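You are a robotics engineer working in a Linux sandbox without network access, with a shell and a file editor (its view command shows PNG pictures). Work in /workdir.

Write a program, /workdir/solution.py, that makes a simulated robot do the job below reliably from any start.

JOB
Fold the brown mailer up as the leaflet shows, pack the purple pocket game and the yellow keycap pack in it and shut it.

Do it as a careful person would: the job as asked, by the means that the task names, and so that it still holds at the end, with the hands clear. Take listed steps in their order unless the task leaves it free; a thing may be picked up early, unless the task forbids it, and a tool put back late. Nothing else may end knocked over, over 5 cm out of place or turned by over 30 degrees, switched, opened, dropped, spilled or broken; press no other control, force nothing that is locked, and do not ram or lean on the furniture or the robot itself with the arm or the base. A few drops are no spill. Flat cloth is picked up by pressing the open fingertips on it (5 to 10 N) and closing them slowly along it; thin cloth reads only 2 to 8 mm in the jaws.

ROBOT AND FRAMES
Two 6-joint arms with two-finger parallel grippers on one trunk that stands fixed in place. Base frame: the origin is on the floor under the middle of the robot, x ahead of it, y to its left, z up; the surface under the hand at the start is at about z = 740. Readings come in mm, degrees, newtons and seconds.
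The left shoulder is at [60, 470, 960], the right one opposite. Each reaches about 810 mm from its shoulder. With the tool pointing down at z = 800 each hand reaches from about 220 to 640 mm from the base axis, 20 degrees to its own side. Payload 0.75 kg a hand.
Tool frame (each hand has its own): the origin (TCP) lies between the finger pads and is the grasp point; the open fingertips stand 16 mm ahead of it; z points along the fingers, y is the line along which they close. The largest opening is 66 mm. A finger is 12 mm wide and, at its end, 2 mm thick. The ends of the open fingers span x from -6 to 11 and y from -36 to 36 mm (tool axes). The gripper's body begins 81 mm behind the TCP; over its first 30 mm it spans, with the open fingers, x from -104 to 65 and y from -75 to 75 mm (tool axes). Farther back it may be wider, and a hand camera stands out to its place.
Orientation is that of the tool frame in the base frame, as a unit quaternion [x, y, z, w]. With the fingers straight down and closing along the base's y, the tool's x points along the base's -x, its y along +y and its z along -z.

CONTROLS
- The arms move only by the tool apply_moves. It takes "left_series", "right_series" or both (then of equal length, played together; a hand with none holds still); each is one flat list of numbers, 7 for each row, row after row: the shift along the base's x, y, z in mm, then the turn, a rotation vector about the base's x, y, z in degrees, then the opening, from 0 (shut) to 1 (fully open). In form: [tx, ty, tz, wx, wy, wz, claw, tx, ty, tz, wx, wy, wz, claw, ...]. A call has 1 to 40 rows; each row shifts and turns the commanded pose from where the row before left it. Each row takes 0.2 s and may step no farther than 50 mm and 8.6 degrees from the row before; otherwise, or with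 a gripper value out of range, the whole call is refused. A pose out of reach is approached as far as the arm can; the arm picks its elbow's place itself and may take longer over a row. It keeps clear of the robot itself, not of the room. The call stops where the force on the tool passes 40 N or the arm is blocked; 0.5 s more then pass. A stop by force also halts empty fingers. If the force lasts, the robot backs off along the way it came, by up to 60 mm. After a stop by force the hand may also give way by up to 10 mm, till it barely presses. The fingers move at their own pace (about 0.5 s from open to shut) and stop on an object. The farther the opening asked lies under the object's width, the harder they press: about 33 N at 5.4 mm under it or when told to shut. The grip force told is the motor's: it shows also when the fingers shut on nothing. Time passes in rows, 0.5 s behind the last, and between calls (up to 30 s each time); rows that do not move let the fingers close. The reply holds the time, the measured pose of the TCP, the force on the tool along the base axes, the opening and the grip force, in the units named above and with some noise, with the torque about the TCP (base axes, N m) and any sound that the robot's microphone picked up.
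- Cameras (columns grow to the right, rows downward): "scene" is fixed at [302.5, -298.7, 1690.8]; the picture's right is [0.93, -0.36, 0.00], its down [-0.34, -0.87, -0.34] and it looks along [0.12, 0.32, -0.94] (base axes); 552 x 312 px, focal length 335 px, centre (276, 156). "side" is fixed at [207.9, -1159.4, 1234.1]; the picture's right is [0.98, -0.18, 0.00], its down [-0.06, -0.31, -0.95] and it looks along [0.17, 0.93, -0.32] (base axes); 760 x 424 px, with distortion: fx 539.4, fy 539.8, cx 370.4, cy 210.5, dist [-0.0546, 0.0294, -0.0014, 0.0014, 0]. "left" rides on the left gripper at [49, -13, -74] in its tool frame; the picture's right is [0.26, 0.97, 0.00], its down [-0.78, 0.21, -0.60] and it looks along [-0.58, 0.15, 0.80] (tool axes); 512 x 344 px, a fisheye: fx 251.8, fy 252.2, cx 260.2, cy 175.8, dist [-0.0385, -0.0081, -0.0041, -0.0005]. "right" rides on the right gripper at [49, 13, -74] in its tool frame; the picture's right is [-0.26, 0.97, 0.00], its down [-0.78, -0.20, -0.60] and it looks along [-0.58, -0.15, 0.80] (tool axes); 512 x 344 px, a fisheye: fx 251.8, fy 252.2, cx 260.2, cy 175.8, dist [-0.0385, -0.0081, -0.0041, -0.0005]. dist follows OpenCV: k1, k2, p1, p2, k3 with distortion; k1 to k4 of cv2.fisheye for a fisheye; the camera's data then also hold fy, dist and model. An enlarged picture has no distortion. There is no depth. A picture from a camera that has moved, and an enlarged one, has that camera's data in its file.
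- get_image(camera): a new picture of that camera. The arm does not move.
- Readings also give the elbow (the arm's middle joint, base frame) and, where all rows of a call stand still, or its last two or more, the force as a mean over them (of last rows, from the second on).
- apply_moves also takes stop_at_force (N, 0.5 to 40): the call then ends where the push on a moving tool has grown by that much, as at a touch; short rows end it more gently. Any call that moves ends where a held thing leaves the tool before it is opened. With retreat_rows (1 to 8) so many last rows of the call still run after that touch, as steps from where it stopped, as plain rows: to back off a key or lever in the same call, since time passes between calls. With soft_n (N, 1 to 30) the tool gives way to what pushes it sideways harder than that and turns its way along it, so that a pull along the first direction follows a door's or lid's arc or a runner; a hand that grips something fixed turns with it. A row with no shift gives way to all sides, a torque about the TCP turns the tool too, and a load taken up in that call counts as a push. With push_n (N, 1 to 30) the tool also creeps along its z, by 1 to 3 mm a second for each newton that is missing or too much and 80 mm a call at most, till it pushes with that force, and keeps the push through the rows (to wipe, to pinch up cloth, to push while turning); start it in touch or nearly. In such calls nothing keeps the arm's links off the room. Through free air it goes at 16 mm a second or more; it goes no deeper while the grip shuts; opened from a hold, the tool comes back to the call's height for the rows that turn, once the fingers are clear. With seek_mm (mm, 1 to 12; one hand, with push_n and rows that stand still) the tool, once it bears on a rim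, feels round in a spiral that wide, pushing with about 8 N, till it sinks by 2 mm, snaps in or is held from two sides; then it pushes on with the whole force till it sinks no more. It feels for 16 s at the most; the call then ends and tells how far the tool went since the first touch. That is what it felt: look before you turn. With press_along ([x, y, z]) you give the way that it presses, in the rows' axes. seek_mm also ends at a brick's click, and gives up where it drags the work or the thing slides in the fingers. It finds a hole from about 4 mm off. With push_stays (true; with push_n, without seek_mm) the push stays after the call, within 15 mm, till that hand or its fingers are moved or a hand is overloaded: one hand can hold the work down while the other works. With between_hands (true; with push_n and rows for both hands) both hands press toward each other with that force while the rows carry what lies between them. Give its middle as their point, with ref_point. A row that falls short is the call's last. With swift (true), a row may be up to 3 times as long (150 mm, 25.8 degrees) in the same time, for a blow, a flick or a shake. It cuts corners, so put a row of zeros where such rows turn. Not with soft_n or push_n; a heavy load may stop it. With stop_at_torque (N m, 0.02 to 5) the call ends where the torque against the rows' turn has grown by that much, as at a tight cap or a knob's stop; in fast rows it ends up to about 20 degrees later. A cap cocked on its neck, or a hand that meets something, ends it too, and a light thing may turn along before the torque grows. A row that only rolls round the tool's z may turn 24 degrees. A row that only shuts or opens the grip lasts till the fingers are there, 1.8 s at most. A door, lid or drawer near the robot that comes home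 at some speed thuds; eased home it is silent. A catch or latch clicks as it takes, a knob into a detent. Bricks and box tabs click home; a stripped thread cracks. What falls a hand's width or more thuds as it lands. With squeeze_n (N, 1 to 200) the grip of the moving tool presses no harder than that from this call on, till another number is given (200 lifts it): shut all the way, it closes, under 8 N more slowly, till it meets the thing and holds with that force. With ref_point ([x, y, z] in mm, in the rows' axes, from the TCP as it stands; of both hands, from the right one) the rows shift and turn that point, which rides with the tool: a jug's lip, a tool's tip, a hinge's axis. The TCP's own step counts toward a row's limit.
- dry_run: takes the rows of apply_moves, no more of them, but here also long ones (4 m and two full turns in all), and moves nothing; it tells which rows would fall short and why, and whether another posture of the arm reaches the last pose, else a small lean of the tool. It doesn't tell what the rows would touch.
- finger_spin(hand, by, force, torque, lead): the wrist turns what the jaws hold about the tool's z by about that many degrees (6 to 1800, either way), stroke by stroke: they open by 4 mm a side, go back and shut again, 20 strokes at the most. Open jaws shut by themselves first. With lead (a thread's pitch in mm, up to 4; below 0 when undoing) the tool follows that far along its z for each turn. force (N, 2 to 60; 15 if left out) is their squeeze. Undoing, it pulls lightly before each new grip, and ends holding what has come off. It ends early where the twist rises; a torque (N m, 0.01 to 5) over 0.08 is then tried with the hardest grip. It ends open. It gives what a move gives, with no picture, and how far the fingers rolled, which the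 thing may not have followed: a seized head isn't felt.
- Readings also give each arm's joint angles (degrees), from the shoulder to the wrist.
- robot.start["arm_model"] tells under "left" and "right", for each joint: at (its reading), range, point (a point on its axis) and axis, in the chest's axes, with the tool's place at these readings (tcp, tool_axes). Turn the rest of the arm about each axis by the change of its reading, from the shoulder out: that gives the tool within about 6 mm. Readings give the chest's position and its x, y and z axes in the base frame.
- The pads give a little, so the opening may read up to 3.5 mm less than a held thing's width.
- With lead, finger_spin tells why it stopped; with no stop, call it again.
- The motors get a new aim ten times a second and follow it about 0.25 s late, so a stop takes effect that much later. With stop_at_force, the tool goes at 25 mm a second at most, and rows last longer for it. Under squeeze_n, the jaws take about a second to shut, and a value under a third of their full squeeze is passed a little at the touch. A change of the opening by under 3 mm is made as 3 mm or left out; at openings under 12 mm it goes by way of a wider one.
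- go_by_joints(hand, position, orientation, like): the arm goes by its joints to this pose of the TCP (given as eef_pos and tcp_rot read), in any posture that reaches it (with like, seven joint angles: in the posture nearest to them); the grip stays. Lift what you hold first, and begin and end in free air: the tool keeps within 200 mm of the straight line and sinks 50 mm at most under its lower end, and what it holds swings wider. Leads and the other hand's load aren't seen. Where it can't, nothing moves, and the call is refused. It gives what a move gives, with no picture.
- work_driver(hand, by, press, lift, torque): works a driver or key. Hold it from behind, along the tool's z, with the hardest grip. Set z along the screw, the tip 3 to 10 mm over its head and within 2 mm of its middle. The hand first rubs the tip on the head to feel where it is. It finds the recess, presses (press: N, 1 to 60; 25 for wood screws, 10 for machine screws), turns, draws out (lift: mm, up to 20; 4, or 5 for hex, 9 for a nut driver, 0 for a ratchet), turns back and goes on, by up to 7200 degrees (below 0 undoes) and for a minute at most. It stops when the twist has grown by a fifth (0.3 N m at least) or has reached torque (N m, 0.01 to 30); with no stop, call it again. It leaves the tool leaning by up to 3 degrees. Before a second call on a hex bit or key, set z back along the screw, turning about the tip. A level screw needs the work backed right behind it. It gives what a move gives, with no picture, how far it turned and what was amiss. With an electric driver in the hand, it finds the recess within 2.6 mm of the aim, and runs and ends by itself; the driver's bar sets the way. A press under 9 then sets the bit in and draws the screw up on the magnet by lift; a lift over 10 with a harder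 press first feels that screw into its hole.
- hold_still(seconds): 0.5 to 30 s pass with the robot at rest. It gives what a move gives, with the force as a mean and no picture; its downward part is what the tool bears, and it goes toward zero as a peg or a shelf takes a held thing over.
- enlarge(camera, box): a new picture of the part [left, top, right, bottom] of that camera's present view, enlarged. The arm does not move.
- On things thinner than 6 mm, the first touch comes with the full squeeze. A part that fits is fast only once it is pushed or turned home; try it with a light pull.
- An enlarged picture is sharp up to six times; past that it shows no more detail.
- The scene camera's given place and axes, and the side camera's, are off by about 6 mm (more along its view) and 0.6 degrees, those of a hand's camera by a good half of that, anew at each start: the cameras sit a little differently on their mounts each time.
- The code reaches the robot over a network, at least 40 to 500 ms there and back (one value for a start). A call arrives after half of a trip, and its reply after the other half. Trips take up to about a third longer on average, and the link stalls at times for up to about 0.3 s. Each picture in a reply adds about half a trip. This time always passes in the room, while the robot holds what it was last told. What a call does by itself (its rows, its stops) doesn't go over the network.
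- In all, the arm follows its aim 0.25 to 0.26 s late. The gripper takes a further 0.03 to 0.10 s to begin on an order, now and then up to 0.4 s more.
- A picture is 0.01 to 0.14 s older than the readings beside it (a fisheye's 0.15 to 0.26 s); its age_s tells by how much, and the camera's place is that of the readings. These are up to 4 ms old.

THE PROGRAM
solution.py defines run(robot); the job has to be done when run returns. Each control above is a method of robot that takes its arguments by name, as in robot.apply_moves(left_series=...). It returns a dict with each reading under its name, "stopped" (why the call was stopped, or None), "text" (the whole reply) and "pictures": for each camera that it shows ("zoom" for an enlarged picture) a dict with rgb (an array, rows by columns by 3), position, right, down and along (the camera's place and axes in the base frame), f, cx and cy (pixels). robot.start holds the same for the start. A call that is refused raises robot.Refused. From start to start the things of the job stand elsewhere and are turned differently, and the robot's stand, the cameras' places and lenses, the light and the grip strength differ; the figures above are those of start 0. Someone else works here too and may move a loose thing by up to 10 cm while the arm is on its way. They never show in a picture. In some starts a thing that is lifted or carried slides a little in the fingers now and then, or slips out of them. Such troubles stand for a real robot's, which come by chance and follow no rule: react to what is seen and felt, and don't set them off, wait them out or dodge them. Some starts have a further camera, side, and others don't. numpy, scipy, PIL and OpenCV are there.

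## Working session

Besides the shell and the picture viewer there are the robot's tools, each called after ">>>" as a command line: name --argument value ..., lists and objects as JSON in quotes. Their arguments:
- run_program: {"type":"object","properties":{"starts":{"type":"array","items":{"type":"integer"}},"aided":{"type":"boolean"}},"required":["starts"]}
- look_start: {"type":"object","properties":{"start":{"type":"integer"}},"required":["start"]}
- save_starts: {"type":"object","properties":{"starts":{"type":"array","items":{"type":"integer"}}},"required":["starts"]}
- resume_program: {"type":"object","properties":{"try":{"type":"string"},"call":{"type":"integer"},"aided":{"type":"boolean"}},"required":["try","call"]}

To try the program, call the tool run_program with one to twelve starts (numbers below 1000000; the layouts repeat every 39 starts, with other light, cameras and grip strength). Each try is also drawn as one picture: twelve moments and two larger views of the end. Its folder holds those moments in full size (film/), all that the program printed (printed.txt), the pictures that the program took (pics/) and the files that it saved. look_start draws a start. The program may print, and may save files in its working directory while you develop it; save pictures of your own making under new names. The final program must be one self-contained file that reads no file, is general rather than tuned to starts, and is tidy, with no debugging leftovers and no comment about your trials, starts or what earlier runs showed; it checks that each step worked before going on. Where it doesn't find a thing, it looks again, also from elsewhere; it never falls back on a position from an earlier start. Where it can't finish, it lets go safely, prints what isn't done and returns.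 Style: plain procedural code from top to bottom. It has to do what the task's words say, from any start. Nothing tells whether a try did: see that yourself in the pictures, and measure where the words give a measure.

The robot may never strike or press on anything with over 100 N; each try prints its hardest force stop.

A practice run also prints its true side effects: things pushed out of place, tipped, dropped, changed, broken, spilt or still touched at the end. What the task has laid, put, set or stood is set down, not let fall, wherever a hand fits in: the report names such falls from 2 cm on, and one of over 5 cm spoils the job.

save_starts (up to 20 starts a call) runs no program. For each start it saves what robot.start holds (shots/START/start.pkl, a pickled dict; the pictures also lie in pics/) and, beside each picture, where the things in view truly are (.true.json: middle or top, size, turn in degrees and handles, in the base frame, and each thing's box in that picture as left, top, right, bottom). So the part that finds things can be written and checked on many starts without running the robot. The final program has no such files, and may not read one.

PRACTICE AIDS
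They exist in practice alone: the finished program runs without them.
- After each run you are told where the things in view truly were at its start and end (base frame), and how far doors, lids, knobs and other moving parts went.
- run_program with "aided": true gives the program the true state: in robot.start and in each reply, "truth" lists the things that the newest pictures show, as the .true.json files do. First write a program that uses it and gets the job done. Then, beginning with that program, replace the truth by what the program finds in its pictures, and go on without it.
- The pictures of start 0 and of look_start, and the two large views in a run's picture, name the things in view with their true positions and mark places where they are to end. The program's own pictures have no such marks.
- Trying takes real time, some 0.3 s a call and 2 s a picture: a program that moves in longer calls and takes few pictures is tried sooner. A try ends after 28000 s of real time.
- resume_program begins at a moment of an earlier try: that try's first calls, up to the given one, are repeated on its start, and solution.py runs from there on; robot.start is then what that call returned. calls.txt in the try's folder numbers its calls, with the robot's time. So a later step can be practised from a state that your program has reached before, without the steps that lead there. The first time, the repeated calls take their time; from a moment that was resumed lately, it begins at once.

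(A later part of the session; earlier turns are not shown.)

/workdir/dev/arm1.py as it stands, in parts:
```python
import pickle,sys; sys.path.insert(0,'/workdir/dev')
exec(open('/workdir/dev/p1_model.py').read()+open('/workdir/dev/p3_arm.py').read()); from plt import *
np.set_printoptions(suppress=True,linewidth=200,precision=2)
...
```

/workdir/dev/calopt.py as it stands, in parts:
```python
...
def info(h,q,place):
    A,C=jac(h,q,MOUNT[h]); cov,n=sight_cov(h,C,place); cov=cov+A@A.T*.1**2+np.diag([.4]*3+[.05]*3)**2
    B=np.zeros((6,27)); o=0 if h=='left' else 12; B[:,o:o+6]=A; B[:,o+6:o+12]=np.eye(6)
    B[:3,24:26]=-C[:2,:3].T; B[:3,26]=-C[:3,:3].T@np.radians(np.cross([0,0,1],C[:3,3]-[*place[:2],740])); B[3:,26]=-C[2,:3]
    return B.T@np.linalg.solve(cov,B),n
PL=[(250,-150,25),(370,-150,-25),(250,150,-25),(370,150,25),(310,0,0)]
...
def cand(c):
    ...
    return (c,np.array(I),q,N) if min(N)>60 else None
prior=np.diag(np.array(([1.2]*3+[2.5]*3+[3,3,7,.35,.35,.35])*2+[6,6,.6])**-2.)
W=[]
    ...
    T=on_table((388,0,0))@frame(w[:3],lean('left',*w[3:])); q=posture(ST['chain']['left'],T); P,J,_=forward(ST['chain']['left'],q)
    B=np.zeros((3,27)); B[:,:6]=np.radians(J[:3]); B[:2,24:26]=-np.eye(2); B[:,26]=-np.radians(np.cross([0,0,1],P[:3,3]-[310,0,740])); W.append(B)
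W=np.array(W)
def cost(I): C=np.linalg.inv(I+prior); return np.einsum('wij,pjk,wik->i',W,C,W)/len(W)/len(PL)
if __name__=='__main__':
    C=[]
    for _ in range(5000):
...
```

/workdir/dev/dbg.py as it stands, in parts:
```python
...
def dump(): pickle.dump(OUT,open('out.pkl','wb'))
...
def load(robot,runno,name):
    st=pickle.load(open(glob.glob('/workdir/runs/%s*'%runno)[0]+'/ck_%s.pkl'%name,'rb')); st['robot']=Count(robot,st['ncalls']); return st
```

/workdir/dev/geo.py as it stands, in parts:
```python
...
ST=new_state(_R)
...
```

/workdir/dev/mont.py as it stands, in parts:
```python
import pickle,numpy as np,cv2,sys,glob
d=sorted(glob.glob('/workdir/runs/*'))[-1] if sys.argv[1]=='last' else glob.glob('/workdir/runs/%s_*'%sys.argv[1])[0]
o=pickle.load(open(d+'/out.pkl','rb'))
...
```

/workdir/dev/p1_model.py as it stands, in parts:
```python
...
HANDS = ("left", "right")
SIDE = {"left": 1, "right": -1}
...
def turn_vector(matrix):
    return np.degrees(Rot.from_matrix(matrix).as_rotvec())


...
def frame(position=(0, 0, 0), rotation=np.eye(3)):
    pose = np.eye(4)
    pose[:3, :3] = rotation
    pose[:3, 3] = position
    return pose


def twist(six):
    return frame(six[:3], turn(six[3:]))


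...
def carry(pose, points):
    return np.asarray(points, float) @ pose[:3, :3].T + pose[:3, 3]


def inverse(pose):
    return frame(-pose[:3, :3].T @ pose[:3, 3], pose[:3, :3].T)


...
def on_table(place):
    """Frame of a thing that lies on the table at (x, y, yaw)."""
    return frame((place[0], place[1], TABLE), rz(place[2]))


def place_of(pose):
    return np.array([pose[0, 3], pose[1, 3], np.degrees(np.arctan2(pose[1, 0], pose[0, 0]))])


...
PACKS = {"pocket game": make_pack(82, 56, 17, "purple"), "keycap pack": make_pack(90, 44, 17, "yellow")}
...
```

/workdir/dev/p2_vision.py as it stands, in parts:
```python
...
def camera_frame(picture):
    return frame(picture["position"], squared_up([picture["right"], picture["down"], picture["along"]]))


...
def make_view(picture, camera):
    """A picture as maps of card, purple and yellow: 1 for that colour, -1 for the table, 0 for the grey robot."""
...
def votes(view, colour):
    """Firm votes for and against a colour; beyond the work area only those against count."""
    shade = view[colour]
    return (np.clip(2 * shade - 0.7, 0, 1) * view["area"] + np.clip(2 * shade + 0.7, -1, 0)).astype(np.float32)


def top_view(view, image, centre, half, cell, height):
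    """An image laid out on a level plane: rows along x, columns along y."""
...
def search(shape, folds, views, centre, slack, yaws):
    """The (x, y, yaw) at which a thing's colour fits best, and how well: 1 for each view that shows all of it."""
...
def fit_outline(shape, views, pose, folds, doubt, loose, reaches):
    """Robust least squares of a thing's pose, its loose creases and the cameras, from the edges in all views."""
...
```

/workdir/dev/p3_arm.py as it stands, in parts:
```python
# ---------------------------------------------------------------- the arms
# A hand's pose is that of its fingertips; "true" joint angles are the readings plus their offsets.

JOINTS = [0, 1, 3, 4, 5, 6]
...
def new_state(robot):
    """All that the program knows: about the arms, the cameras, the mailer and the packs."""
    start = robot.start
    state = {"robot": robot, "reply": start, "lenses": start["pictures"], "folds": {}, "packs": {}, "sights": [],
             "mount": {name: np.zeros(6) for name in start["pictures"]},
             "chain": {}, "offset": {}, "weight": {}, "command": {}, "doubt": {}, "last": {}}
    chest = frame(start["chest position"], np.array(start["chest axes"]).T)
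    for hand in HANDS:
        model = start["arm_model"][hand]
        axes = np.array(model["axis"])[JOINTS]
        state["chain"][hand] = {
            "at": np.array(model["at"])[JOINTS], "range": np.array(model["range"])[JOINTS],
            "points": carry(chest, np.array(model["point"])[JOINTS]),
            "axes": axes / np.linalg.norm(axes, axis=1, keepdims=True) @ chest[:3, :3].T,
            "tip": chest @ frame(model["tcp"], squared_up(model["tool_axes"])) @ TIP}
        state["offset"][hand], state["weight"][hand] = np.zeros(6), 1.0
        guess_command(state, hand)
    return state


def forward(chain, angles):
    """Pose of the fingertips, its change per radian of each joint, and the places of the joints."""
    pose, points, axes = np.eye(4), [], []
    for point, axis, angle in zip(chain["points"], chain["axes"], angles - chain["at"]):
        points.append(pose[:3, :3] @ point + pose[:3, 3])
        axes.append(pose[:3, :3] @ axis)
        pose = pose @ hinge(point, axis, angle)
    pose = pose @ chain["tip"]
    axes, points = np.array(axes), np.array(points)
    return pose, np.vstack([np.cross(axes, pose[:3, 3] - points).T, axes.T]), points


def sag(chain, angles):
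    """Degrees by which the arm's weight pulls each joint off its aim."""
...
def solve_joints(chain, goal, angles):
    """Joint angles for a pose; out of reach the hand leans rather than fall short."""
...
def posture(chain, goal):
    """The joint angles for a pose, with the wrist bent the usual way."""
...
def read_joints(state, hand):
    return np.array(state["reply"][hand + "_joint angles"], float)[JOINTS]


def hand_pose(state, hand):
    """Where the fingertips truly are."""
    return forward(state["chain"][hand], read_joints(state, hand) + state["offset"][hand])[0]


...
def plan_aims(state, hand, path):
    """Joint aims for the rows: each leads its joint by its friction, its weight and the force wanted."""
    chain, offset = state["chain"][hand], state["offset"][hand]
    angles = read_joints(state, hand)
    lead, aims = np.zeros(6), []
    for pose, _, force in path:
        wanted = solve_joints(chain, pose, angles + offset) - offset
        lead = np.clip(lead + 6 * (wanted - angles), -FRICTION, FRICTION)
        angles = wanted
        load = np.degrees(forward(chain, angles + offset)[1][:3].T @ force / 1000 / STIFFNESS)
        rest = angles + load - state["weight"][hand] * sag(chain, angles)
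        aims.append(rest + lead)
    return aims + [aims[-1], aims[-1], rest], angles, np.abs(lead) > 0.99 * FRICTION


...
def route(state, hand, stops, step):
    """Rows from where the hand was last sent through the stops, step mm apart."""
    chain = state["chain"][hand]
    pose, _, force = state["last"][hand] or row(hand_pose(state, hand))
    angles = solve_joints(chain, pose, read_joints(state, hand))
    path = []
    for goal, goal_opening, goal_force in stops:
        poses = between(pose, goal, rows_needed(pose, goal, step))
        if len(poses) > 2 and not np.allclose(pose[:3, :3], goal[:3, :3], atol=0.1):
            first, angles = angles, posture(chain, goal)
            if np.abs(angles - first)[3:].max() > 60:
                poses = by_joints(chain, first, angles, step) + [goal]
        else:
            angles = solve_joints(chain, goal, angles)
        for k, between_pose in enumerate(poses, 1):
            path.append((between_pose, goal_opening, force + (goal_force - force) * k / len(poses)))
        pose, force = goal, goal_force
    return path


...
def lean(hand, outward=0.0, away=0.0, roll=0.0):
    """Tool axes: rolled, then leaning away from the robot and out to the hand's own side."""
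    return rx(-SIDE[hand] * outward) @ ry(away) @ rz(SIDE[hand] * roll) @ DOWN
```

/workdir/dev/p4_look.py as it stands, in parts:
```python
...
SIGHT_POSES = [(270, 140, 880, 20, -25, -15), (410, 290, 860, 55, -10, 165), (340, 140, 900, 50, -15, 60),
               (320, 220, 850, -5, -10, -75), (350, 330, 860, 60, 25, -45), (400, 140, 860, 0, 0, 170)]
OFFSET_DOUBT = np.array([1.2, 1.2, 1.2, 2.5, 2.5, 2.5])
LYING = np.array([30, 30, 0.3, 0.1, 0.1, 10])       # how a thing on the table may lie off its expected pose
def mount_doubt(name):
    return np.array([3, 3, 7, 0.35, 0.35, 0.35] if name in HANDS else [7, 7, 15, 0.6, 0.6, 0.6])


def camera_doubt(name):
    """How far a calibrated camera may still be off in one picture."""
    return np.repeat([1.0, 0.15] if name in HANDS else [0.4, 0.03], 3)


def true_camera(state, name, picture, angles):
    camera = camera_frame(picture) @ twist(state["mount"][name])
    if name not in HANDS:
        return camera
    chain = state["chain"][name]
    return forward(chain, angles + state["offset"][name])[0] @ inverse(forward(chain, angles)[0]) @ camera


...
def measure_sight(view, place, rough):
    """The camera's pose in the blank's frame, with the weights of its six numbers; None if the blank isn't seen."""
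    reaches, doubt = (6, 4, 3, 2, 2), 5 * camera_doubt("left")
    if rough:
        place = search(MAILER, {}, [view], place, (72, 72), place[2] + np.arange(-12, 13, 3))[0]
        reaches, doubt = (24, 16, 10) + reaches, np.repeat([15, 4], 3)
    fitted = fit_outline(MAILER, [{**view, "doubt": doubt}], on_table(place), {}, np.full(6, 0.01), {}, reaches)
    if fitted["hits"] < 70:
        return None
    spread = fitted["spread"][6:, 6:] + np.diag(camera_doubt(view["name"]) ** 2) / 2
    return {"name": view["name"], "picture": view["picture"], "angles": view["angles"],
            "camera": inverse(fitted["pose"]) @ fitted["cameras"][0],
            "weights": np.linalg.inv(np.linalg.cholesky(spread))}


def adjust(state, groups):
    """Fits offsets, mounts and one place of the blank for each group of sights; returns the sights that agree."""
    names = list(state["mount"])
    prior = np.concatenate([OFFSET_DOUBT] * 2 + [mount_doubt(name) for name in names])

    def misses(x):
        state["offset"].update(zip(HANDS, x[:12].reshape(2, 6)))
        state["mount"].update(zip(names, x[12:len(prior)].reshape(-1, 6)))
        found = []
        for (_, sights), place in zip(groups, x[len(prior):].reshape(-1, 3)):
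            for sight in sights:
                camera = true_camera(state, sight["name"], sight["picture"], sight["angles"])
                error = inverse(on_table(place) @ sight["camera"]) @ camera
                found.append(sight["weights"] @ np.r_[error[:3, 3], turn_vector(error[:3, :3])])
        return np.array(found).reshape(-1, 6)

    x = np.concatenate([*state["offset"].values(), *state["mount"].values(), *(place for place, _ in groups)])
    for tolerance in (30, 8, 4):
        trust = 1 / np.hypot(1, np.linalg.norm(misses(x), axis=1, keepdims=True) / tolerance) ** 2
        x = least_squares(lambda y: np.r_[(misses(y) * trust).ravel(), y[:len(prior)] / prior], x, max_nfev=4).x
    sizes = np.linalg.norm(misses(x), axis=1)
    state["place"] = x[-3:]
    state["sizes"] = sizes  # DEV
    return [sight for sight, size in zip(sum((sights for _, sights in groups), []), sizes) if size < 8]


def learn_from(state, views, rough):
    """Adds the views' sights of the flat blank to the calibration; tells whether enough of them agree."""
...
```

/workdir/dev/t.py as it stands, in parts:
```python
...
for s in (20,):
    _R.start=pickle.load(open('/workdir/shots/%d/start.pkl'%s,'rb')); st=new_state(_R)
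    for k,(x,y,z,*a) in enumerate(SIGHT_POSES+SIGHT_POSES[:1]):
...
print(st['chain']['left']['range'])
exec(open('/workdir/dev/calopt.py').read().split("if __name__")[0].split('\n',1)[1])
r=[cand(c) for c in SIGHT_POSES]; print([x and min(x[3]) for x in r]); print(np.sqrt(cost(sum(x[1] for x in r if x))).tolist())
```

```bash
cd /workdir/dev; cat > cal7.py <<'E'
exec(open('/workdir/dev/geo.py').read())
np.set_printoptions(precision=2)
TR={20:(316,-14.1,1.7),21:(239,41,3.6),24:(296,-11,34.5),13:(276,10,32.8)}
WK=[(171-90,119,0,0,-15,0),(0,134,0,33,0,90),(-80,45,0,10,0,-90),(40,70,38,66,0,-90),(0,170,0,0,-3,180),(0,80,40,10,-25,0),(50,0,120,25,0,-90)]
for s,tr in TR.items():
    st=pickle.load(open('/workdir/runs/066_start%d/out.pkl'%s,'rb'))['st']; S=[x for x in st['sights'][0][1]]
    for h in HANDS:
        ch=st['chain'][h]; D=[x for x in S if x['name']==h]; Q=[posture(ch,on_table((388,0,0))@frame((w[0],SIDE[h]*w[1],w[2]),lean(h,*w[3:]))) for w in WK]
        ref=np.array([carry(inverse(on_table(st['place'])),forward(ch,q+st['offset'][h])[0][:3,3]) for q in Q])
        def ang(x,q,k,prev):
            return q+x[:6]+x[12:18]*sag(ch,q)+x[18:24]*np.tanh(sag(ch,q)/.05)+(x[24:30]*np.sign(q-prev) if prev is not None else 0)
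        def res(x,sp):
            o=[];prev=np.array(st['reply'][h+'_joint angles'])[JOINTS]*0+[45,10,75,0,92,45]
            for k,d in enumerate(D):
                q=d['angles']; cam=forward(ch,ang(x,q,k,prev))[0]@inverse(forward(ch,q)[0])@camera_frame(d['picture'])@twist(x[6:12]); prev=q
                e=inverse(on_table(tr)@d['camera'])@cam; o.append(d['weights']@np.r_[e[:3,3],turn_vector(e[:3,:3])])
            return np.r_[np.concatenate(o)*1.5,x/sp]
        for name,sp in (('off',[1e-4]*18),('sag',[.5]*6+[1e-4]*12),('gplay',[1e-4]*6+[.3]*6+[1e-4]*6),('mplay',[1e-4]*12+[.3]*6)):
            sp=np.r_[OFFSET_DOUBT,mount_doubt(h),sp]; r=least_squares(res,np.zeros(30),args=(sp,),x_scale=sp)
            new=np.array([carry(inverse(on_table(tr)),forward(ch,ang(r.x,q,0,None))[0][:3,3]) for q in Q])
            print(s,h[0],name.ljust(5),'%.1f'%r.cost,r.x[:6].round(1),r.x[6:9].round(1),(r.x[12:18]+r.x[18:24]+r.x[24:]).round(2),'tip',(new-ref).mean(0).round(1),(new-ref).std(0).round(1))
E
python3 cal7.py
```

```text
20 l off   20.4 [-0.2  0.7 -1.  -0.1  2.  -2.4] [-0.3 -0.1 -2.7] [-0. -0.  0.  0.  0.  0.] tip [-0.9  0.8 -0.2] [0.2 0.2 0.1]
20 l sag   17.2 [-0.2  1.  -1.1 -0.1  2.1 -2.4] [-0.2 -0.1 -2.7] [-0.   -0.38  0.18  0.03  0.03  0.  ] tip [-0.5  0.3  1.3] [0.3 0.3 0.4]
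20 l gplay 20.1 [-0.2  0.6 -0.9 -0.1  2.  -2.4] [-0.3 -0.1 -2.7] [-0.    0.04 -0.06  0.03  0.03  0.  ] tip [-0.9  0.8 -0.1] [0.3 0.2 0.1]
20 l mplay 15.3 [-0.2  0.8 -1.  -0.1  2.  -2.4] [-0.5  0.1 -3. ] [-0.07 -0.03  0.06  0.03  0.    0.05] tip [-1.2  0.4 -0.6] [0.2 0.2 0.1]
20 r off   20.9 [-1.3  0.3 -0.5  3.3  1.2  0.2] [ 1.9 -2.4 -5.3] [-0.  0. -0. -0. -0.  0.] tip [ 0.3  0.4 -0.4] [0.2 0.1 0.1]
20 r sag   18.6 [-1.4  0.2 -0.3  3.4  1.1  0.1] [ 1.8 -2.4 -5.3] [-0.    0.15 -0.31  0.41 -0.37 -0.  ] tip [ 0.4  0.1 -1. ] [0.5 0.1 0.1]
20 r gplay 17.7 [-1.4  0.3 -0.4  3.4  1.1  0.1] [ 1.8 -2.4 -5.2] [-0.    0.02 -0.02  0.1  -0.14  0.  ] tip [ 0.8  0.2 -0.5] [0.6 0.2 0.1]
20 r mplay 16.9 [-1.3  0.3 -0.5  3.4  1.2  0.1] [ 1.8 -2.3 -5.6] [-0.06  0.05 -0.01 -0.03 -0.01  0.07] tip [ 0.2  0.7 -0.6] [0.2 0.1 0.1]
21 l off   209.6 [ 1.2 -0.5  1.  -0.8 -3.4  3.4] [-1.5 -4.2 -0.5] [ 0.  0. -0. -0. -0. -0.] tip [ 2.1 -1.7  1.7] [0.5 1.4 0.2]
21 l sag   186.6 [ 1.3 -0.9  0.6 -0.8 -3.3  3.4] [-1.5 -4.4 -0.4] [ 0.    0.42  0.84  1.33  0.71 -0.  ] tip [ 1.4 -1.4  0.5] [0.8 1.4 0.8]
21 l gplay 189.0 [ 1.3 -0.4  0.8 -0.7 -3.2  3.4] [-1.5 -4.4 -0.4] [ 0.   -0.03  0.05  0.33  0.2   0.  ] tip [ 1.9 -1.7  1.9] [0.7 1.4 0.3]
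21 l mplay 168.4 [ 1.  -0.8  1.1 -0.9 -3.2  3.3] [-1.1 -5.1  1.6] [ 0.28 -0.01 -0.03 -0.34  0.01 -0.2 ] tip [4.  0.1 4.2] [0.4 1.2 0.3]
21 r off   12.5 [-1.1  0.1 -0.3  2.   1.5 -1.3] [-1.9 -0.6  5.1] [-0. -0.  0.  0.  0.  0.] tip [-0.2 -0.  -0.2] [0.2 0.2 0. ]
21 r sag   10.3 [-1.1  0.4 -0.3  1.9  1.5 -1.3] [-1.9 -0.6  5.2] [-0.   -0.26 -0.1  -0.28 -0.06 -0.  ] tip [0.2 0.2 0.7] [0.2 0.2 0.3]
21 r gplay 11.9 [-1.   0.1 -0.3  1.9  1.5 -1.2] [-1.8 -0.6  5. ] [-0.    0.01 -0.02 -0.07  0.04 -0.01] tip [-0.3  0.  -0.2] [0.1 0.2 0.1]
21 r mplay 7.7 [-1.   0.2 -0.3  2.   1.5 -1.2] [-1.6 -0.5  4.8] [-0.07  0.01  0.08  0.07  0.03  0.05] tip [-0.6  0.4 -0.7] [0.2 0.2 0.1]
24 l off   86.9 [-0.  -0.4  0.6  1.8 -2.3 -2.7] [-2.5 -3.8 -1.1] [ 0.  0. -0. -0. -0. -0.] tip [ 0.8 -2.2  0.8] [0.5 0.6 0.2]
24 l sag   75.6 [-0.  -0.8  0.6  1.9 -2.3 -2.7] [-2.5 -3.7 -1.1] [0.   0.48 0.07 1.35 0.05 0.  ] tip [ 0.8 -1.5 -0.8] [0.5 0.6 0.6]
24 l gplay 72.6 [-0.1 -0.3  0.5  1.9 -2.3 -2.8] [-2.3 -3.8 -1. ] [ 0.   -0.02  0.03  0.33 -0.06  0.01] tip [ 1.3 -2.2  0.8] [0.6 0.6 0.2]
24 l mplay 65.8 [-0.2 -0.6  0.7  1.8 -2.2 -2.8] [-2.2 -4.3 -0.2] [ 0.12  0.09 -0.01 -0.25  0.01 -0.06] tip [ 2.2 -2.   2.2] [0.4 0.5 0.2]
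24 r off   6.5 [-0.4  0.3 -0.3  0.8  0.6  0.4] [-2.3  0.2  0.6] [-0. -0.  0. -0.  0. -0.] tip [-0.3 -0.1  0.2] [0.2 0.2 0. ]
24 r sag   5.5 [-0.4  0.4 -0.3  0.8  0.7  0.5] [-2.3  0.2  0.6] [-0.   -0.16  0.03  0.08  0.2   0.  ] tip [-0.1 -0.   0.8] [0.3 0.2 0.2]
24 r gplay 5.6 [-0.4  0.3 -0.3  0.8  0.7  0.4] [-2.3  0.1  0.5] [-0.    0.02 -0.02  0.03  0.08  0.01] tip [-0.4 -0.   0.2] [0.3 0.2 0. ]
24 r mplay 5.3 [-0.4  0.3 -0.3  0.8  0.7  0.4] [-2.1  0.1  0.7] [-0.    0.02  0.07 -0.03  0.   -0.  ] tip [-0.3 -0.2  0.3] [0.2 0.1 0.1]
13 l off   149.8 [ 2.3  0.3  0.  -4.8 -1.9 -2.1] [ 1.6 -2.4  3.5] [ 0. -0.  0. -0.  0. -0.] tip [ 0.3 -0.   1.1] [0.9 1.  0.2]
13 l sag   125.9 [ 2.4  0.4 -0.1 -4.8 -1.7 -1.9] [ 1.4 -2.7  3.6] [-0.   -0.07  0.19  0.34  1.61 -0.  ] tip [-0.6  0.1  1.9] [1.2 1.3 0.2]
13 l gplay 115.6 [ 2.5  0.3 -0.1 -4.8 -1.7 -1.8] [ 1.3 -2.8  3.4] [ 0.    0.02 -0.01  0.05  0.51 -0.03] tip [-1.   0.4  1.6] [1.5 1.8 0.2]
13 l mplay 139.8 [ 2.2  0.4 -0.  -4.7 -2.  -2.2] [ 1.9 -2.3  3.3] [-0.01 -0.1  -0.13 -0.09 -0.09 -0.13] tip [ 0.4 -0.2  1. ] [1.  1.  0.2]
13 r off   20.4 [-0.7  0.3 -0.2  1.1  0.7 -7.9] [ 0.6  0.8 -1. ] [ 0.  0.  0.  0. -0.  0.] tip [ 1.   0.3 -0. ] [0.7 0.6 0.2]
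13 r sag   18.6 [-0.7  0.2 -0.3  1.   0.6 -7.9] [ 0.6  0.9 -1. ] [ 0.    0.08  0.25 -0.5  -0.31 -0.  ] tip [ 1.   0.2 -0.4] [0.7 0.6 0.3]
13 r gplay 16.9 [-0.7  0.3 -0.2  1.   0.6 -7.9] [ 0.7  0.9 -1.1] [-0.    0.02 -0.01 -0.17 -0.04 -0.01] tip [ 1.1  0.4 -0.1] [0.7 0.5 0.2]
13 r mplay 14.8 [-0.7  0.2 -0.1  1.   0.7 -7.8] [ 1.   0.6 -0.7] [0.03 0.12 0.14 0.1  0.05 0.05] tip [0.8 0.3 0.4] [0.7 0.6 0.2]
```

```bash
cd /workdir/dev; cat > cal8.py <<'E'
exec(open('/workdir/dev/geo.py').read())
np.set_printoptions(precision=2)
TR={20:(316,-14.1,1.7),21:(239,41,3.6),24:(296,-11,34.5),13:(276,10,32.8)}
for s,tr in TR.items():
    st=pickle.load(open('/workdir/runs/066_start%d/out.pkl'%s,'rb'))['st']; S=[x for x in st['sights'][0][1]]
    for h in HANDS:
        ch=st['chain'][h]; D=[x for x in S if x['name']==h]; B=frame(ch['points'][1])
        def res(x,sp):
            o=[]
            for k,d in enumerate(D):
                q=d['angles']; cam=B@twist(x[12:18])@inverse(B)@forward(ch,q+x[:6])[0]@inverse(forward(ch,q)[0])@camera_frame(d['picture'])@twist(x[6:12]); prev=q
                e=inverse(on_table(tr)@d['camera'])@cam; o.append(d['weights']@np.r_[e[:3,3],turn_vector(e[:3,:3])])
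            return np.r_[np.concatenate(o)*1.5,x/sp]
        for name,sp in (('shift',[6]*3+[1e-4]*3),('tilt',[1e-4]*3+[1,1,1e-4]),('both',[6]*3+[1,1,1e-4])):
            sp=np.r_[OFFSET_DOUBT,mount_doubt(h),sp]; r=least_squares(res,np.zeros(18),args=(sp,),x_scale=sp)
            print(s,h[0],name.ljust(5),'%.1f'%r.cost,r.x[:6].round(1),r.x[6:9].round(1),r.x[12:18].round(2))
E
python3 cal8.py
```

```text
20 l shift 11.2 [-0.1  0.2 -0.4 -0.1  2.  -2.3] [-0.7  0.4 -4.2] [ 3.33 -1.64 -2.11  0.   -0.    0.  ]
20 l tilt  20.3 [-0.2  0.7 -1.  -0.1  2.  -2.4] [-0.3 -0.1 -2.7] [ 0.   -0.    0.    0.02 -0.02  0.  ]
20 l both  10.4 [-0.1  0.1 -0.4 -0.   2.1 -2.3] [-0.7  0.4 -4.3] [ 3.52 -1.6  -2.05  0.11  0.07  0.  ]
20 r shift 10.7 [-1.1  0.1 -0.4  3.4  1.2  0.4] [ 2.1 -2.3 -4.9] [ 1.47 -2.22 -1.94  0.    0.   -0.  ]
20 r tilt  12.4 [-1.5  0.2 -0.4  3.2  1.2  0.1] [ 1.8 -2.6 -4.7] [-0.   -0.   -0.    0.2   0.23 -0.  ]
20 r both  7.5 [-1.2  0.2 -0.4  3.3  1.2  0.3] [ 2.  -2.3 -4.6] [ 0.73 -1.76 -1.66  0.21  0.02 -0.  ]
21 l shift 19.6 [-0.   0.4 -0.2 -1.  -3.1  2.6] [-0.2 -2.7 -0.2] [-13.29  -3.91  -0.61   0.    -0.     0.  ]
21 l tilt  169.3 [ 1.5 -0.7  0.8 -0.6 -3.2  3.6] [-1.6 -4.  -1.3] [-0.    0.   -0.    0.63 -0.14 -0.  ]
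21 l both  13.4 [ 0.3  0.4 -0.2 -0.9 -3.   2.8] [-0.3 -2.6 -0.4] [-12.26  -2.68  -1.     0.2   -0.22  -0.  ]
21 r shift 6.5 [-1.  -0.3  0.2  2.   1.5 -1.3] [-1.6 -0.2  3.8] [ 2.33  1.85 -1.48  0.   -0.   -0.  ]
21 r tilt  9.7 [-1.   0.4 -0.2  2.   1.4 -1.2] [-1.8 -0.5  4.9] [ 0.    0.    0.    0.11 -0.29 -0.  ]
21 r both  5.3 [-0.9 -0.1  0.2  2.   1.4 -1.2] [-1.4 -0.1  3.7] [ 2.49  1.4  -1.93  0.05 -0.23 -0.  ]
24 l shift 10.2 [-0.3 -0.1 -0.2  1.7 -2.  -2.7] [-1.7 -3.2 -0.5] [-6.09  1.   -2.16 -0.    0.    0.  ]
24 l tilt  81.8 [-0.1 -0.7  0.6  1.7 -2.2 -2.7] [-2.4 -3.8 -0.9] [-0.    0.   -0.    0.14  0.35  0.  ]
24 l both  7.2 [-0.5 -0.1 -0.2  1.6 -2.  -2.9] [-1.5 -3.4 -0.1] [-6.95  0.26 -1.44 -0.1   0.21  0.  ]
24 r shift 3.6 [-0.5  0.  -0.1  0.8  0.7  0.4] [-2.2  0.7 -0.6] [ 0.12  1.94 -1.77 -0.   -0.   -0.  ]
24 r tilt  5.2 [-0.4  0.3 -0.3  0.9  0.6  0.5] [-2.2  0.2  0.3] [-0.    0.   -0.   -0.07 -0.11 -0.  ]
24 r both  3.0 [-0.4  0.1 -0.1  0.8  0.7  0.4] [-2.1  0.7 -0.7] [ 0.32  1.65 -1.93 -0.06 -0.08 -0.  ]
13 l shift 25.5 [ 1.   0.6 -0.2 -5.  -1.9 -3. ] [ 2.5 -1.8  2.2] [-9.22 -7.78 -0.28  0.   -0.   -0.  ]
13 l tilt  87.9 [ 2.5  0.3 -0.  -4.5 -1.9 -1.8] [ 1.3 -2.5  2.7] [-0.   -0.   -0.    0.57 -0.5  -0.  ]
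13 l both  8.7 [ 1.3  0.4 -0.3 -4.8 -1.8 -2.7] [ 2.3 -2.   2.2] [-8.34 -6.13 -0.14  0.42 -0.11 -0.  ]
13 r shift 16.5 [-0.4  0.3 -0.2  1.1  0.7 -7.7] [ 0.8  0.8 -0.7] [ 1.8  -2.05 -0.21 -0.   -0.   -0.  ]
13 r tilt  17.7 [-0.6  0.6 -0.2  1.1  0.6 -7.8] [ 0.7  0.9 -1.2] [ 0.   -0.   -0.    0.13 -0.28 -0.  ]
13 r both  10.3 [-0.1  0.7 -0.3  1.2  0.6 -7.4] [ 1.1  1.  -1.1] [ 2.28 -3.27 -1.06  0.1  -0.5  -0.  ]
```

```bash
cd /workdir/dev; cat > cal9.py <<'E'
exec(open('/workdir/dev/geo.py').read())
np.set_printoptions(precision=2)
TR={20:(316,-14.1,1.7),21:(239,41,3.6),24:(296,-11,34.5),13:(276,10,32.8)}
ST_={s:pickle.load(open('/workdir/runs/066_start%d/out.pkl'%s,'rb'))['st'] for s in TR}
def total(eps,dz,sg=0):
    tot=0;zs=[]
    for s,tr in TR.items():
        st=ST_[s]; S=st['sights'][0][1]
        for h in HANDS:
            ch=st['chain'][h]; D=[x for x in S if x['name']==h]; B=frame(ch['points'][1]); pre=[inverse(forward(ch,d['angles'])[0])@camera_frame(d['picture']) for d in D]; SG=[sag(ch,d['angles']) for d in D]
            def res(x,sp):
                o=[]
                for d,p,g in zip(D,pre,SG):
                    cam=B@twist(x[12:18])@inverse(B)@forward(ch,d['angles']+x[:6]+sg*g)[0]@p@twist(x[6:12]); c=d['camera'].copy(); c[:3,3]=(c[:3,3]-[0,0,3])*(1+eps)+[0,0,3+dz]
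                    e=inverse(on_table(tr)@c)@cam; o.append(d['weights']@np.r_[e[:3,3],turn_vector(e[:3,:3])])
                return np.r_[np.concatenate(o)*1.5,x/sp]
            sp=np.r_[OFFSET_DOUBT,mount_doubt(h),[8,8,2,.3,.3,1e-3] if h=='left' else [.7,.7,.05,.01,.01,.1]]; r=least_squares(res,np.zeros(18),args=(sp,),x_scale=sp,max_nfev=4); tot+=r.cost; zs.append(r.cost)
    return round(tot,1),np.round(zs)
for eps,dz,sg in((0,0,0),(.005,0,0),(.01,0,0),(0,1,0),(0,2,0),(0,3,0),(.005,1,0),(-.005,3,0),(0,0,.2),(0,0,-.2)): print(eps,dz,sg,*total(eps,dz,sg))
E
python3 cal9.py; grep -h "middle" ../runs/066_start20/*.txt | head -2 | cut -c1-300; python3 -c "
import json
t=json.load(open('/workdir/shots/20/pics/000_scene.true.json')); t=t if isinstance(t,list) else t['things']
for x in t[:6]: print(x)"
```

```text
0 0 0 90.9 [11. 17. 13. 10.  7.  6.  9. 19.]
0.005 0 0 93.9 [11. 18. 13.  9.  8.  4.  9. 22.]
0.01 0 0 104.9 [11. 22. 14. 11.  8.  4.  9. 26.]
0 1 0 89.1 [10. 15. 13. 10.  7.  5.  9. 19.]
0 2 0 92.5 [10. 14. 13. 12.  7.  6.  9. 21.]
0 3 0 101.0 [10. 14. 13. 16.  7.  7. 10. 23.]
0.005 1 0 93.6 [11. 17. 13. 10.  8.  4.  9. 22.]
-0.005 3 0 101.5 [10. 13. 13. 17.  7. 10. 10. 21.]
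0 0 0.2 104.7 [12. 20. 14. 13.  8.  8.  9. 21.]
0 0 -0.2 95.9 [11. 16. 13.  9.  9.  7. 10. 20.]
{'name': 'brown mailer', 'centre': [316.0, -14.0, 741.0], 'size': [166.0, 105.0, 3.0], 'yaw': -88.0, 'tilt': 0, 'foot_top_z': [740.0, 743.0], 'box': [249, 156, 307, 204]}
{'name': 'purple pocket game', 'centre': [437.0, 232.0, 748.0], 'size': [56.0, 82.0, 17.0], 'yaw': 35.0, 'tilt': 0, 'foot_top_z': [740.0, 757.0]}
{'name': 'brown mailer inside', 'top': [320.0, -14.0, 743.0], 'size': [122.0, 78.0], 'yaw': -88.0}
{'name': 'yellow keycap pack', 'centre': [402.0, -379.0, 748.0], 'size': [44.0, 90.0, 17.0], 'yaw': -41.0, 'tilt': 0, 'foot_top_z': [740.0, 757.0], 'box': [379, 187, 405, 218]}
{'name': 'brown mailer left outer wall', 'centre': [313.0, 98.0, 741.0], 'moves': 'turns', 'axis': [1.0, 0.03, 0.0], 'pivot': [313.0, 69.0, 741.0], 'now': -0.0, 'shut_open': [90.0, 0.0], 'box': [233, 149, 262, 184]}
{'name': 'brown mailer left wall top', 'centre': [312.0, 130.0, 741.0], 'moves': 'turns', 'axis': [1.0, 0.03, 0.0], 'pivot': [312.0, 126.0, 741.0], 'now': 0.0, 'shut_open': [90.0, 0.0], 'box': [232, 149, 245, 176]}
```

```bash
cd /workdir/dev; python3 - <<'E'
s=open('calopt.py').read()
s=s.replace("B=np.zeros((6,27))","B=np.zeros((6,39))").replace("    return B.T@np.linalg.solve(cov,B),n","""    o=27 if h=='left' else 33; r=C[:3,3]-ST['chain'][h]['points'][1]; B[:3,o:o+3]=C[:3,:3].T; B[:3,o+3:o+6]=C[:3,:3].T@np.radians(np.cross(np.eye(3),r).T); B[3:,o+3:o+6]=C[:3,:3].T
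    return B.T@np.linalg.solve(cov,B),n""").replace("+[6,6,.6])","+[6,6,.6]+[7,7,1,.3,.3,.01]*2)")
s=s.replace("B=np.zeros((3,27));","B=np.zeros((3,39)); B[:,27:30]=np.eye(3); B[:,30:33]=np.radians(np.cross(np.eye(3),P[:3,3]-ST['chain']['left']['points'][1]).T);").replace("*.1**2+np.diag([.4]*3+[.05]*3)","*.07**2+np.diag([.3]*3+[.04]*3)").replace("(4,6,8)","(6,8)")
s=s.replace("if __name__=='__main__':","if __name__=='__main__':\n    r=[cand(c) for c in SIGHT_POSES]; print(np.sqrt(cost(sum(x[1] for x in r if x))).round(2).tolist())")
open('calopt.py','w').write(s)
E
python3 calopt.py
```

```text
[1.08, 0.68, 0.82]
1169
6 [1.02, 0.64, 0.73]
    (410, 110, 850, -5, 10, -180) [  44   44   60    3   86 -136] 92
    (230, 130, 870, 30, -35, -30) [ 80   2 140 -85  29 134] 179
    (400, 280, 840, 65, 0, 195) [ -1  29 123  77  69 136] 122
    (330, 200, 840, 5, 25, -60) [ 35  27  96  18  76 -34] 141
    (240, 320, 1010, 60, -35, 60) [ -3 -63 163  67  53  47] 202
    (280, 150, 910, 0, -35, 180) [ 73   5 119 -43  54 -81] 173
8 [0.97, 0.58, 0.64]
    (410, 110, 850, -5, 10, -180) [  44   44   60    3   86 -136] 92
    (260, 100, 850, 20, -25, -15) [ 70  10 125 -45  25  97] 153
    (400, 280, 840, 65, 0, 195) [ -1  29 123  77  69 136] 122
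    (230, 330, 960, 60, -35, -180) [-16 -60 172  74  61 149] 175
    (300, 120, 850, 60, 5, 30) [ 32  21 131  97  51 -24] 147
    (350, 190, 830, -5, 20, -60) [ 39  32  88   9  79 -23] 80
    (280, 150, 910, 0, -35, 180) [ 73   5 119 -43  54 -81] 173
    (360, 90, 820, 15, 20, -150) [  41   38   80   26   70 -122] 125
```

```bash
cd /workdir/dev; python3 - <<'E'
s=open('p3_arm.py').read()
s=s.replace('''# A hand's pose is that of its fingertips; "true" joint angles are the readings plus their offsets.''','''# A hand's pose is that of its fingertips. A "chain" is an arm as the robot takes it to be, an "arm" is as calibrated.''')
s=s.replace('''"chain": {}, "offset": {}, "weight"''','''"chain": {}, "arm": {}, "errors": {}, "weight"''')
s=s.replace('''        state["offset"][hand], state["weight"][hand] = np.zeros(6), 1.0
''','''        state["arm"][hand], state["errors"][hand], state["weight"][hand] = state["chain"][hand], np.zeros(12), 1.0
''')
s=s.replace('''def forward(chain, angles):''','''def corrected(chain, errors):
    """The chain with offsets on its six joints and with its shoulder shifted and tilted."""
    shoulder = frame(chain["points"][1])
    shift = shoulder @ twist(errors[6:]) @ inverse(shoulder)
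    return {**chain, "at": chain["at"] - errors[:6], "points": carry(shift, chain["points"]),
            "axes": chain["axes"] @ shift[:3, :3].T, "tip": shift @ chain["tip"]}


def forward(chain, angles):''')
s=s.replace('''forward(state["chain"][hand], read_joints(state, hand) + state["offset"][hand])[0]''','''forward(state["arm"][hand], read_joints(state, hand))[0]''')
s=s.replace('''    chain, offset = state["chain"][hand], state["offset"][hand]
    angles = read_joints(state, hand)
''','''    chain, arm, angles = state["chain"][hand], state["arm"][hand], read_joints(state, hand)
''').replace("solve_joints(chain, pose, angles + offset) - offset","solve_joints(arm, pose, angles)").replace("forward(chain, angles + offset)[1]","forward(arm, angles)[1]")
s=s.replace('''    chain = state["chain"][hand]
    pose, _, force = state["last"]''','''    chain = state["arm"][hand]
    pose, _, force = state["last"]''')
open('p3_arm.py','w').write(s)
s=open('p4_look.py').read()
s=s.replace("OFFSET_DOUBT = np.array([1.2, 1.2, 1.2, 2.5, 2.5, 2.5])","ARM_DOUBT = np.array([1.2, 0.7, 0.7, 2.5, 2.5, 3.5, 6, 6, 0.7, 0.25, 0.25, 0.01])")
s=s.replace('''    chain = state["chain"][name]
    return forward(chain, angles + state["offset"][name])[0] @ inverse(forward(chain, angles)[0]) @ camera''','''    return forward(state["arm"][name], angles)[0] @ inverse(forward(state["chain"][name], angles)[0]) @ camera''')
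s=s.replace("[OFFSET_DOUBT] * 2","[ARM_DOUBT] * 2").replace('''        state["offset"].update(zip(HANDS, x[:12].reshape(2, 6)))
        state["mount"].update(zip(names, x[12:len(prior)].reshape(-1, 6)))''','''        state["errors"] = dict(zip(HANDS, x[:24].reshape(2, 12)))
        state["arm"] = {hand: corrected(state["chain"][hand], state["errors"][hand]) for hand in HANDS}
        state["mount"] = dict(zip(names, x[24:len(prior)].reshape(-1, 6)))''').replace('*state["offset"].values()','*state["errors"].values()')
s=s.replace("np.repeat([1.0, 0.15] if","np.repeat([0.8, 0.12] if").replace("5 * camera_doubt","6 * camera_doubt")
open('p4_look.py','w').write(s)
E
cat > off.py <<'E'
exec(open('/workdir/dev/geo.py').read())
import json,time
def truth(s):
    T={}
    for f in glob.glob('/workdir/shots/%d/pics/*.true.json'%s):
        t=json.load(open(f)); T.update({x['name']:x for x in (t if isinstance(t,list) else t['things'])})
    g=lambda n: np.array([*T[n]['centre'][:2],T[n]['yaw']+90.]) if n in T else np.full(3,np.nan)
    return {'mailer':g('brown mailer'),'pocket game':g('purple pocket game'),'keycap pack':g('yellow keycap pack')}
def replay(d,s):
    class R: start=pickle.load(open('/workdir/shots/%d/start.pkl'%s,'rb'))
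    o=pickle.load(open(d+'/out.pkl','rb')); st=new_state(R); st['place']=o['st']['place']
    views=[{**v,**make_view(v['picture'],true_camera(st,v['name'],v['picture'],v['angles'])),'doubt':camera_doubt(v['name'])} for v in o['views']]
    ok=learn_from(st,views,True); del st['robot']; return st,views,ok
if __name__=='__main__':
  for d in sorted(glob.glob('/workdir/runs/%s_*'%sys.argv[1])):
    s=int(d.split('start')[1]); t0=time.time(); st,views,ok=replay(d,s); pickle.dump((st,[{k:v[k] for k in('picture','camera','name','angles','doubt')} for v in views]),open('/tmp/v%d.pkl'%s,'wb'))
    print(s,ok,st['place']-truth(s)['mailer'],st['sizes'],round(time.time()-t0))
    for h in HANDS: print('  ',st['errors'][h],st['mount'][h])
E
python3 off.py 066
```

```text
13 True [ 3.5  3.7 -0.3] [0.7 0.8 0.8 1.  0.9 0.6 0.6 1.2 0.9 0.6 0.1 0.2 0.5 0.4] 7
   [ 1.4  0.4 -0.3 -4.8 -1.8 -2.8 -4.  -2.2 -0.1  0.4 -0.1 -0. ] [ 2.3 -2.   2.3 -0.   0.3  0.3]
   [-0.5  0.5 -0.2  1.1  0.6 -7.8  3.5  2.3 -0.1  0.  -0.3 -0. ] [ 0.8  0.8 -0.6  0.2  0.1 -0. ]
20 True [-0.3  1.8 -0.1] [0.8 0.7 1.2 0.8 0.9 1.1 1.3 1.1 1.3 1.  0.3 0.2 1.9 0.6] 7
   [-0.2  0.3 -0.6 -0.   2.  -2.3  1.4  0.6 -0.4  0.1  0.1  0. ] [-0.6 -0.2 -3.4  0.2  0.1  0.1]
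   [-1.1  0.3 -0.5  3.3  1.2  0.3  1.3 -1.1 -0.3  0.2  0.1 -0. ] [ 1.9 -2.6 -4.  -0.4 -0.  -0. ]
21 True [ 6.4  0.6 -0.8] [1.4 1.3 0.9 0.5 1.5 0.8 2.1 1.  0.8 0.9 0.4 0.2 0.9 0.6] 7
   [ 0.5  0.4 -0.3 -0.9 -3.   2.7 -3.7 -1.3 -0.2  0.2 -0.1 -0. ] [-0.2 -2.8 -0.2 -0.3  0.1  0. ]
   [-1.4  0.   0.   2.   1.4 -1.3  4.5  3.  -0.2  0.  -0.1 -0. ] [-1.6 -0.4  4.3 -0.3  0.1  0.1]
24 True [ 3.1 -1.6 -0.9] [1.2 1.1 1.2 1.  1.  0.4 0.6 0.5 0.7 0.6 0.1 0.4 0.5 0.6] 7
   [-0.1  0.1 -0.3  1.6 -2.1 -3.  -0.9  0.8 -0.3 -0.1  0.2  0. ] [-1.4 -3.7  0.4 -0.1  0.1  0.2]
   [-0.9  0.2 -0.2  0.8  0.7  0.4 -0.5  1.3 -0.3 -0.1 -0.  -0. ] [-2.3  0.4 -0.1 -0.1  0.1  0.1]
```

```bash
cd /workdir/dev; python3 - <<'E'
s=open('p4_look.py').read()
s=s.replace('''spread = fitted["spread"][6:, 6:] + np.diag(camera_doubt(view["name"]) ** 2) / 2''','''spread = (fitted["spread"][6:, 6:] + np.diag(camera_doubt(view["name"]) ** 2) / 2) / 3''').replace("if size < 8]","if size < 10]").replace("(30, 8, 4)","(50, 12, 6)")
open('p4_look.py','w').write(s)
E
python3 off.py 066 | grep True
cat > t.py <<'E'
exec(open('/workdir/dev/off.py').read().split('if __name__')[0])
rows=[]
for s in (13,20,21,24):
    st,V=pickle.load(open('/tmp/v%d.pkl'%s,'rb')); V=[{**make_view(v['picture'],v['camera']),**v} for v in V]; T=truth(s); ims=[]
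    for name,shape in PACKS.items():
        pl,sc=search(shape,{},V,np.array([400,0]),(220,500),range(0,180,10))
        f=fit_outline(shape,V,on_table(pl),{},LYING,{},(8,5,3,2,2)); e=place_of(f['pose'])-T[name]-(st['place']-T['mailer']); e[2]=(e[2]+90)%180-90
        print(s,name,pl,'%.2f'%sc,e,f['hits'])
        top=sum(top_view(v,votes(v,shape['colour']),(420,0),(260,540),4,750) for v in V); ims.append(np.clip(128+top*14,0,255))
    top=np.max([top_view(v,np.clip(-v['pack'],0,1).astype(np.float32),(420,0),(260,540),4,740) for v in V if v['name'] in HANDS],0); ims.append(top*255)
    top=np.sum([top_view(v,(v['card']<-.5).astype(np.float32),(420,0),(260,540),4,740) for v in V if v['name'] in HANDS],0); ims.append(np.minimum(top*60,255))
    rows.append(np.hstack([i[::-1,::-1] for i in ims]))
cv2.imwrite('m.png',cv2.resize(np.vstack(rows).astype(np.uint8),None,fx=1.3,fy=1.3))
E
python3 t.py
```

```text
13 True [ 3.5  3.8 -0.3] [1.1 1.2 1.3 1.5 1.7 0.9 1.  1.6 1.3 1.1 0.1 0.1 0.7 0.6] 6
20 True [ 0.3  1.6 -0.1] [1.3 1.2 1.8 1.  1.7 2.1 2.1 1.8 2.2 1.7 0.3 0.1 3.3 1. ] 6
21 True [ 6.1  0.5 -0.8] [2.5 2.1 1.4 0.8 2.4 1.3 3.5 1.7 1.3 1.4 0.4 0.2 1.3 1. ] 6
24 True [ 3.8 -2.1 -1.1] [2.1 1.7 1.7 1.7 1.6 0.9 1.1 0.7 1.2 1.  0.1 0.5 0.8 1.1] 6
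13 pocket game [376. 320.  50.] 6.11 [ 0.  -0.9  0.2] 650
13 keycap pack [ 300. -236.   20.] 5.14 [-0.6  0.4 -0.2] 817
20 pocket game [436. 232. 130.] 6.28 [-0.6 -0.6 -0.1] 560
20 keycap pack [ 324. -188.    0.] 6.16 [-80.2 187.8 -46.8] 262
21 pocket game [280. 304.  10.] 5.28 [ 2.  -0.9  0.2] 552
21 keycap pack [480.  36. 100.] 5.26 [189.3 346.8  87.9] 241
24 pocket game [332. 324. 100.] 5.21 [ 4.  -0.6  0.6] 582
24 keycap pack [ 268. -240.   60.] 5.75 [-2.8  1.5  0.4] 740
```

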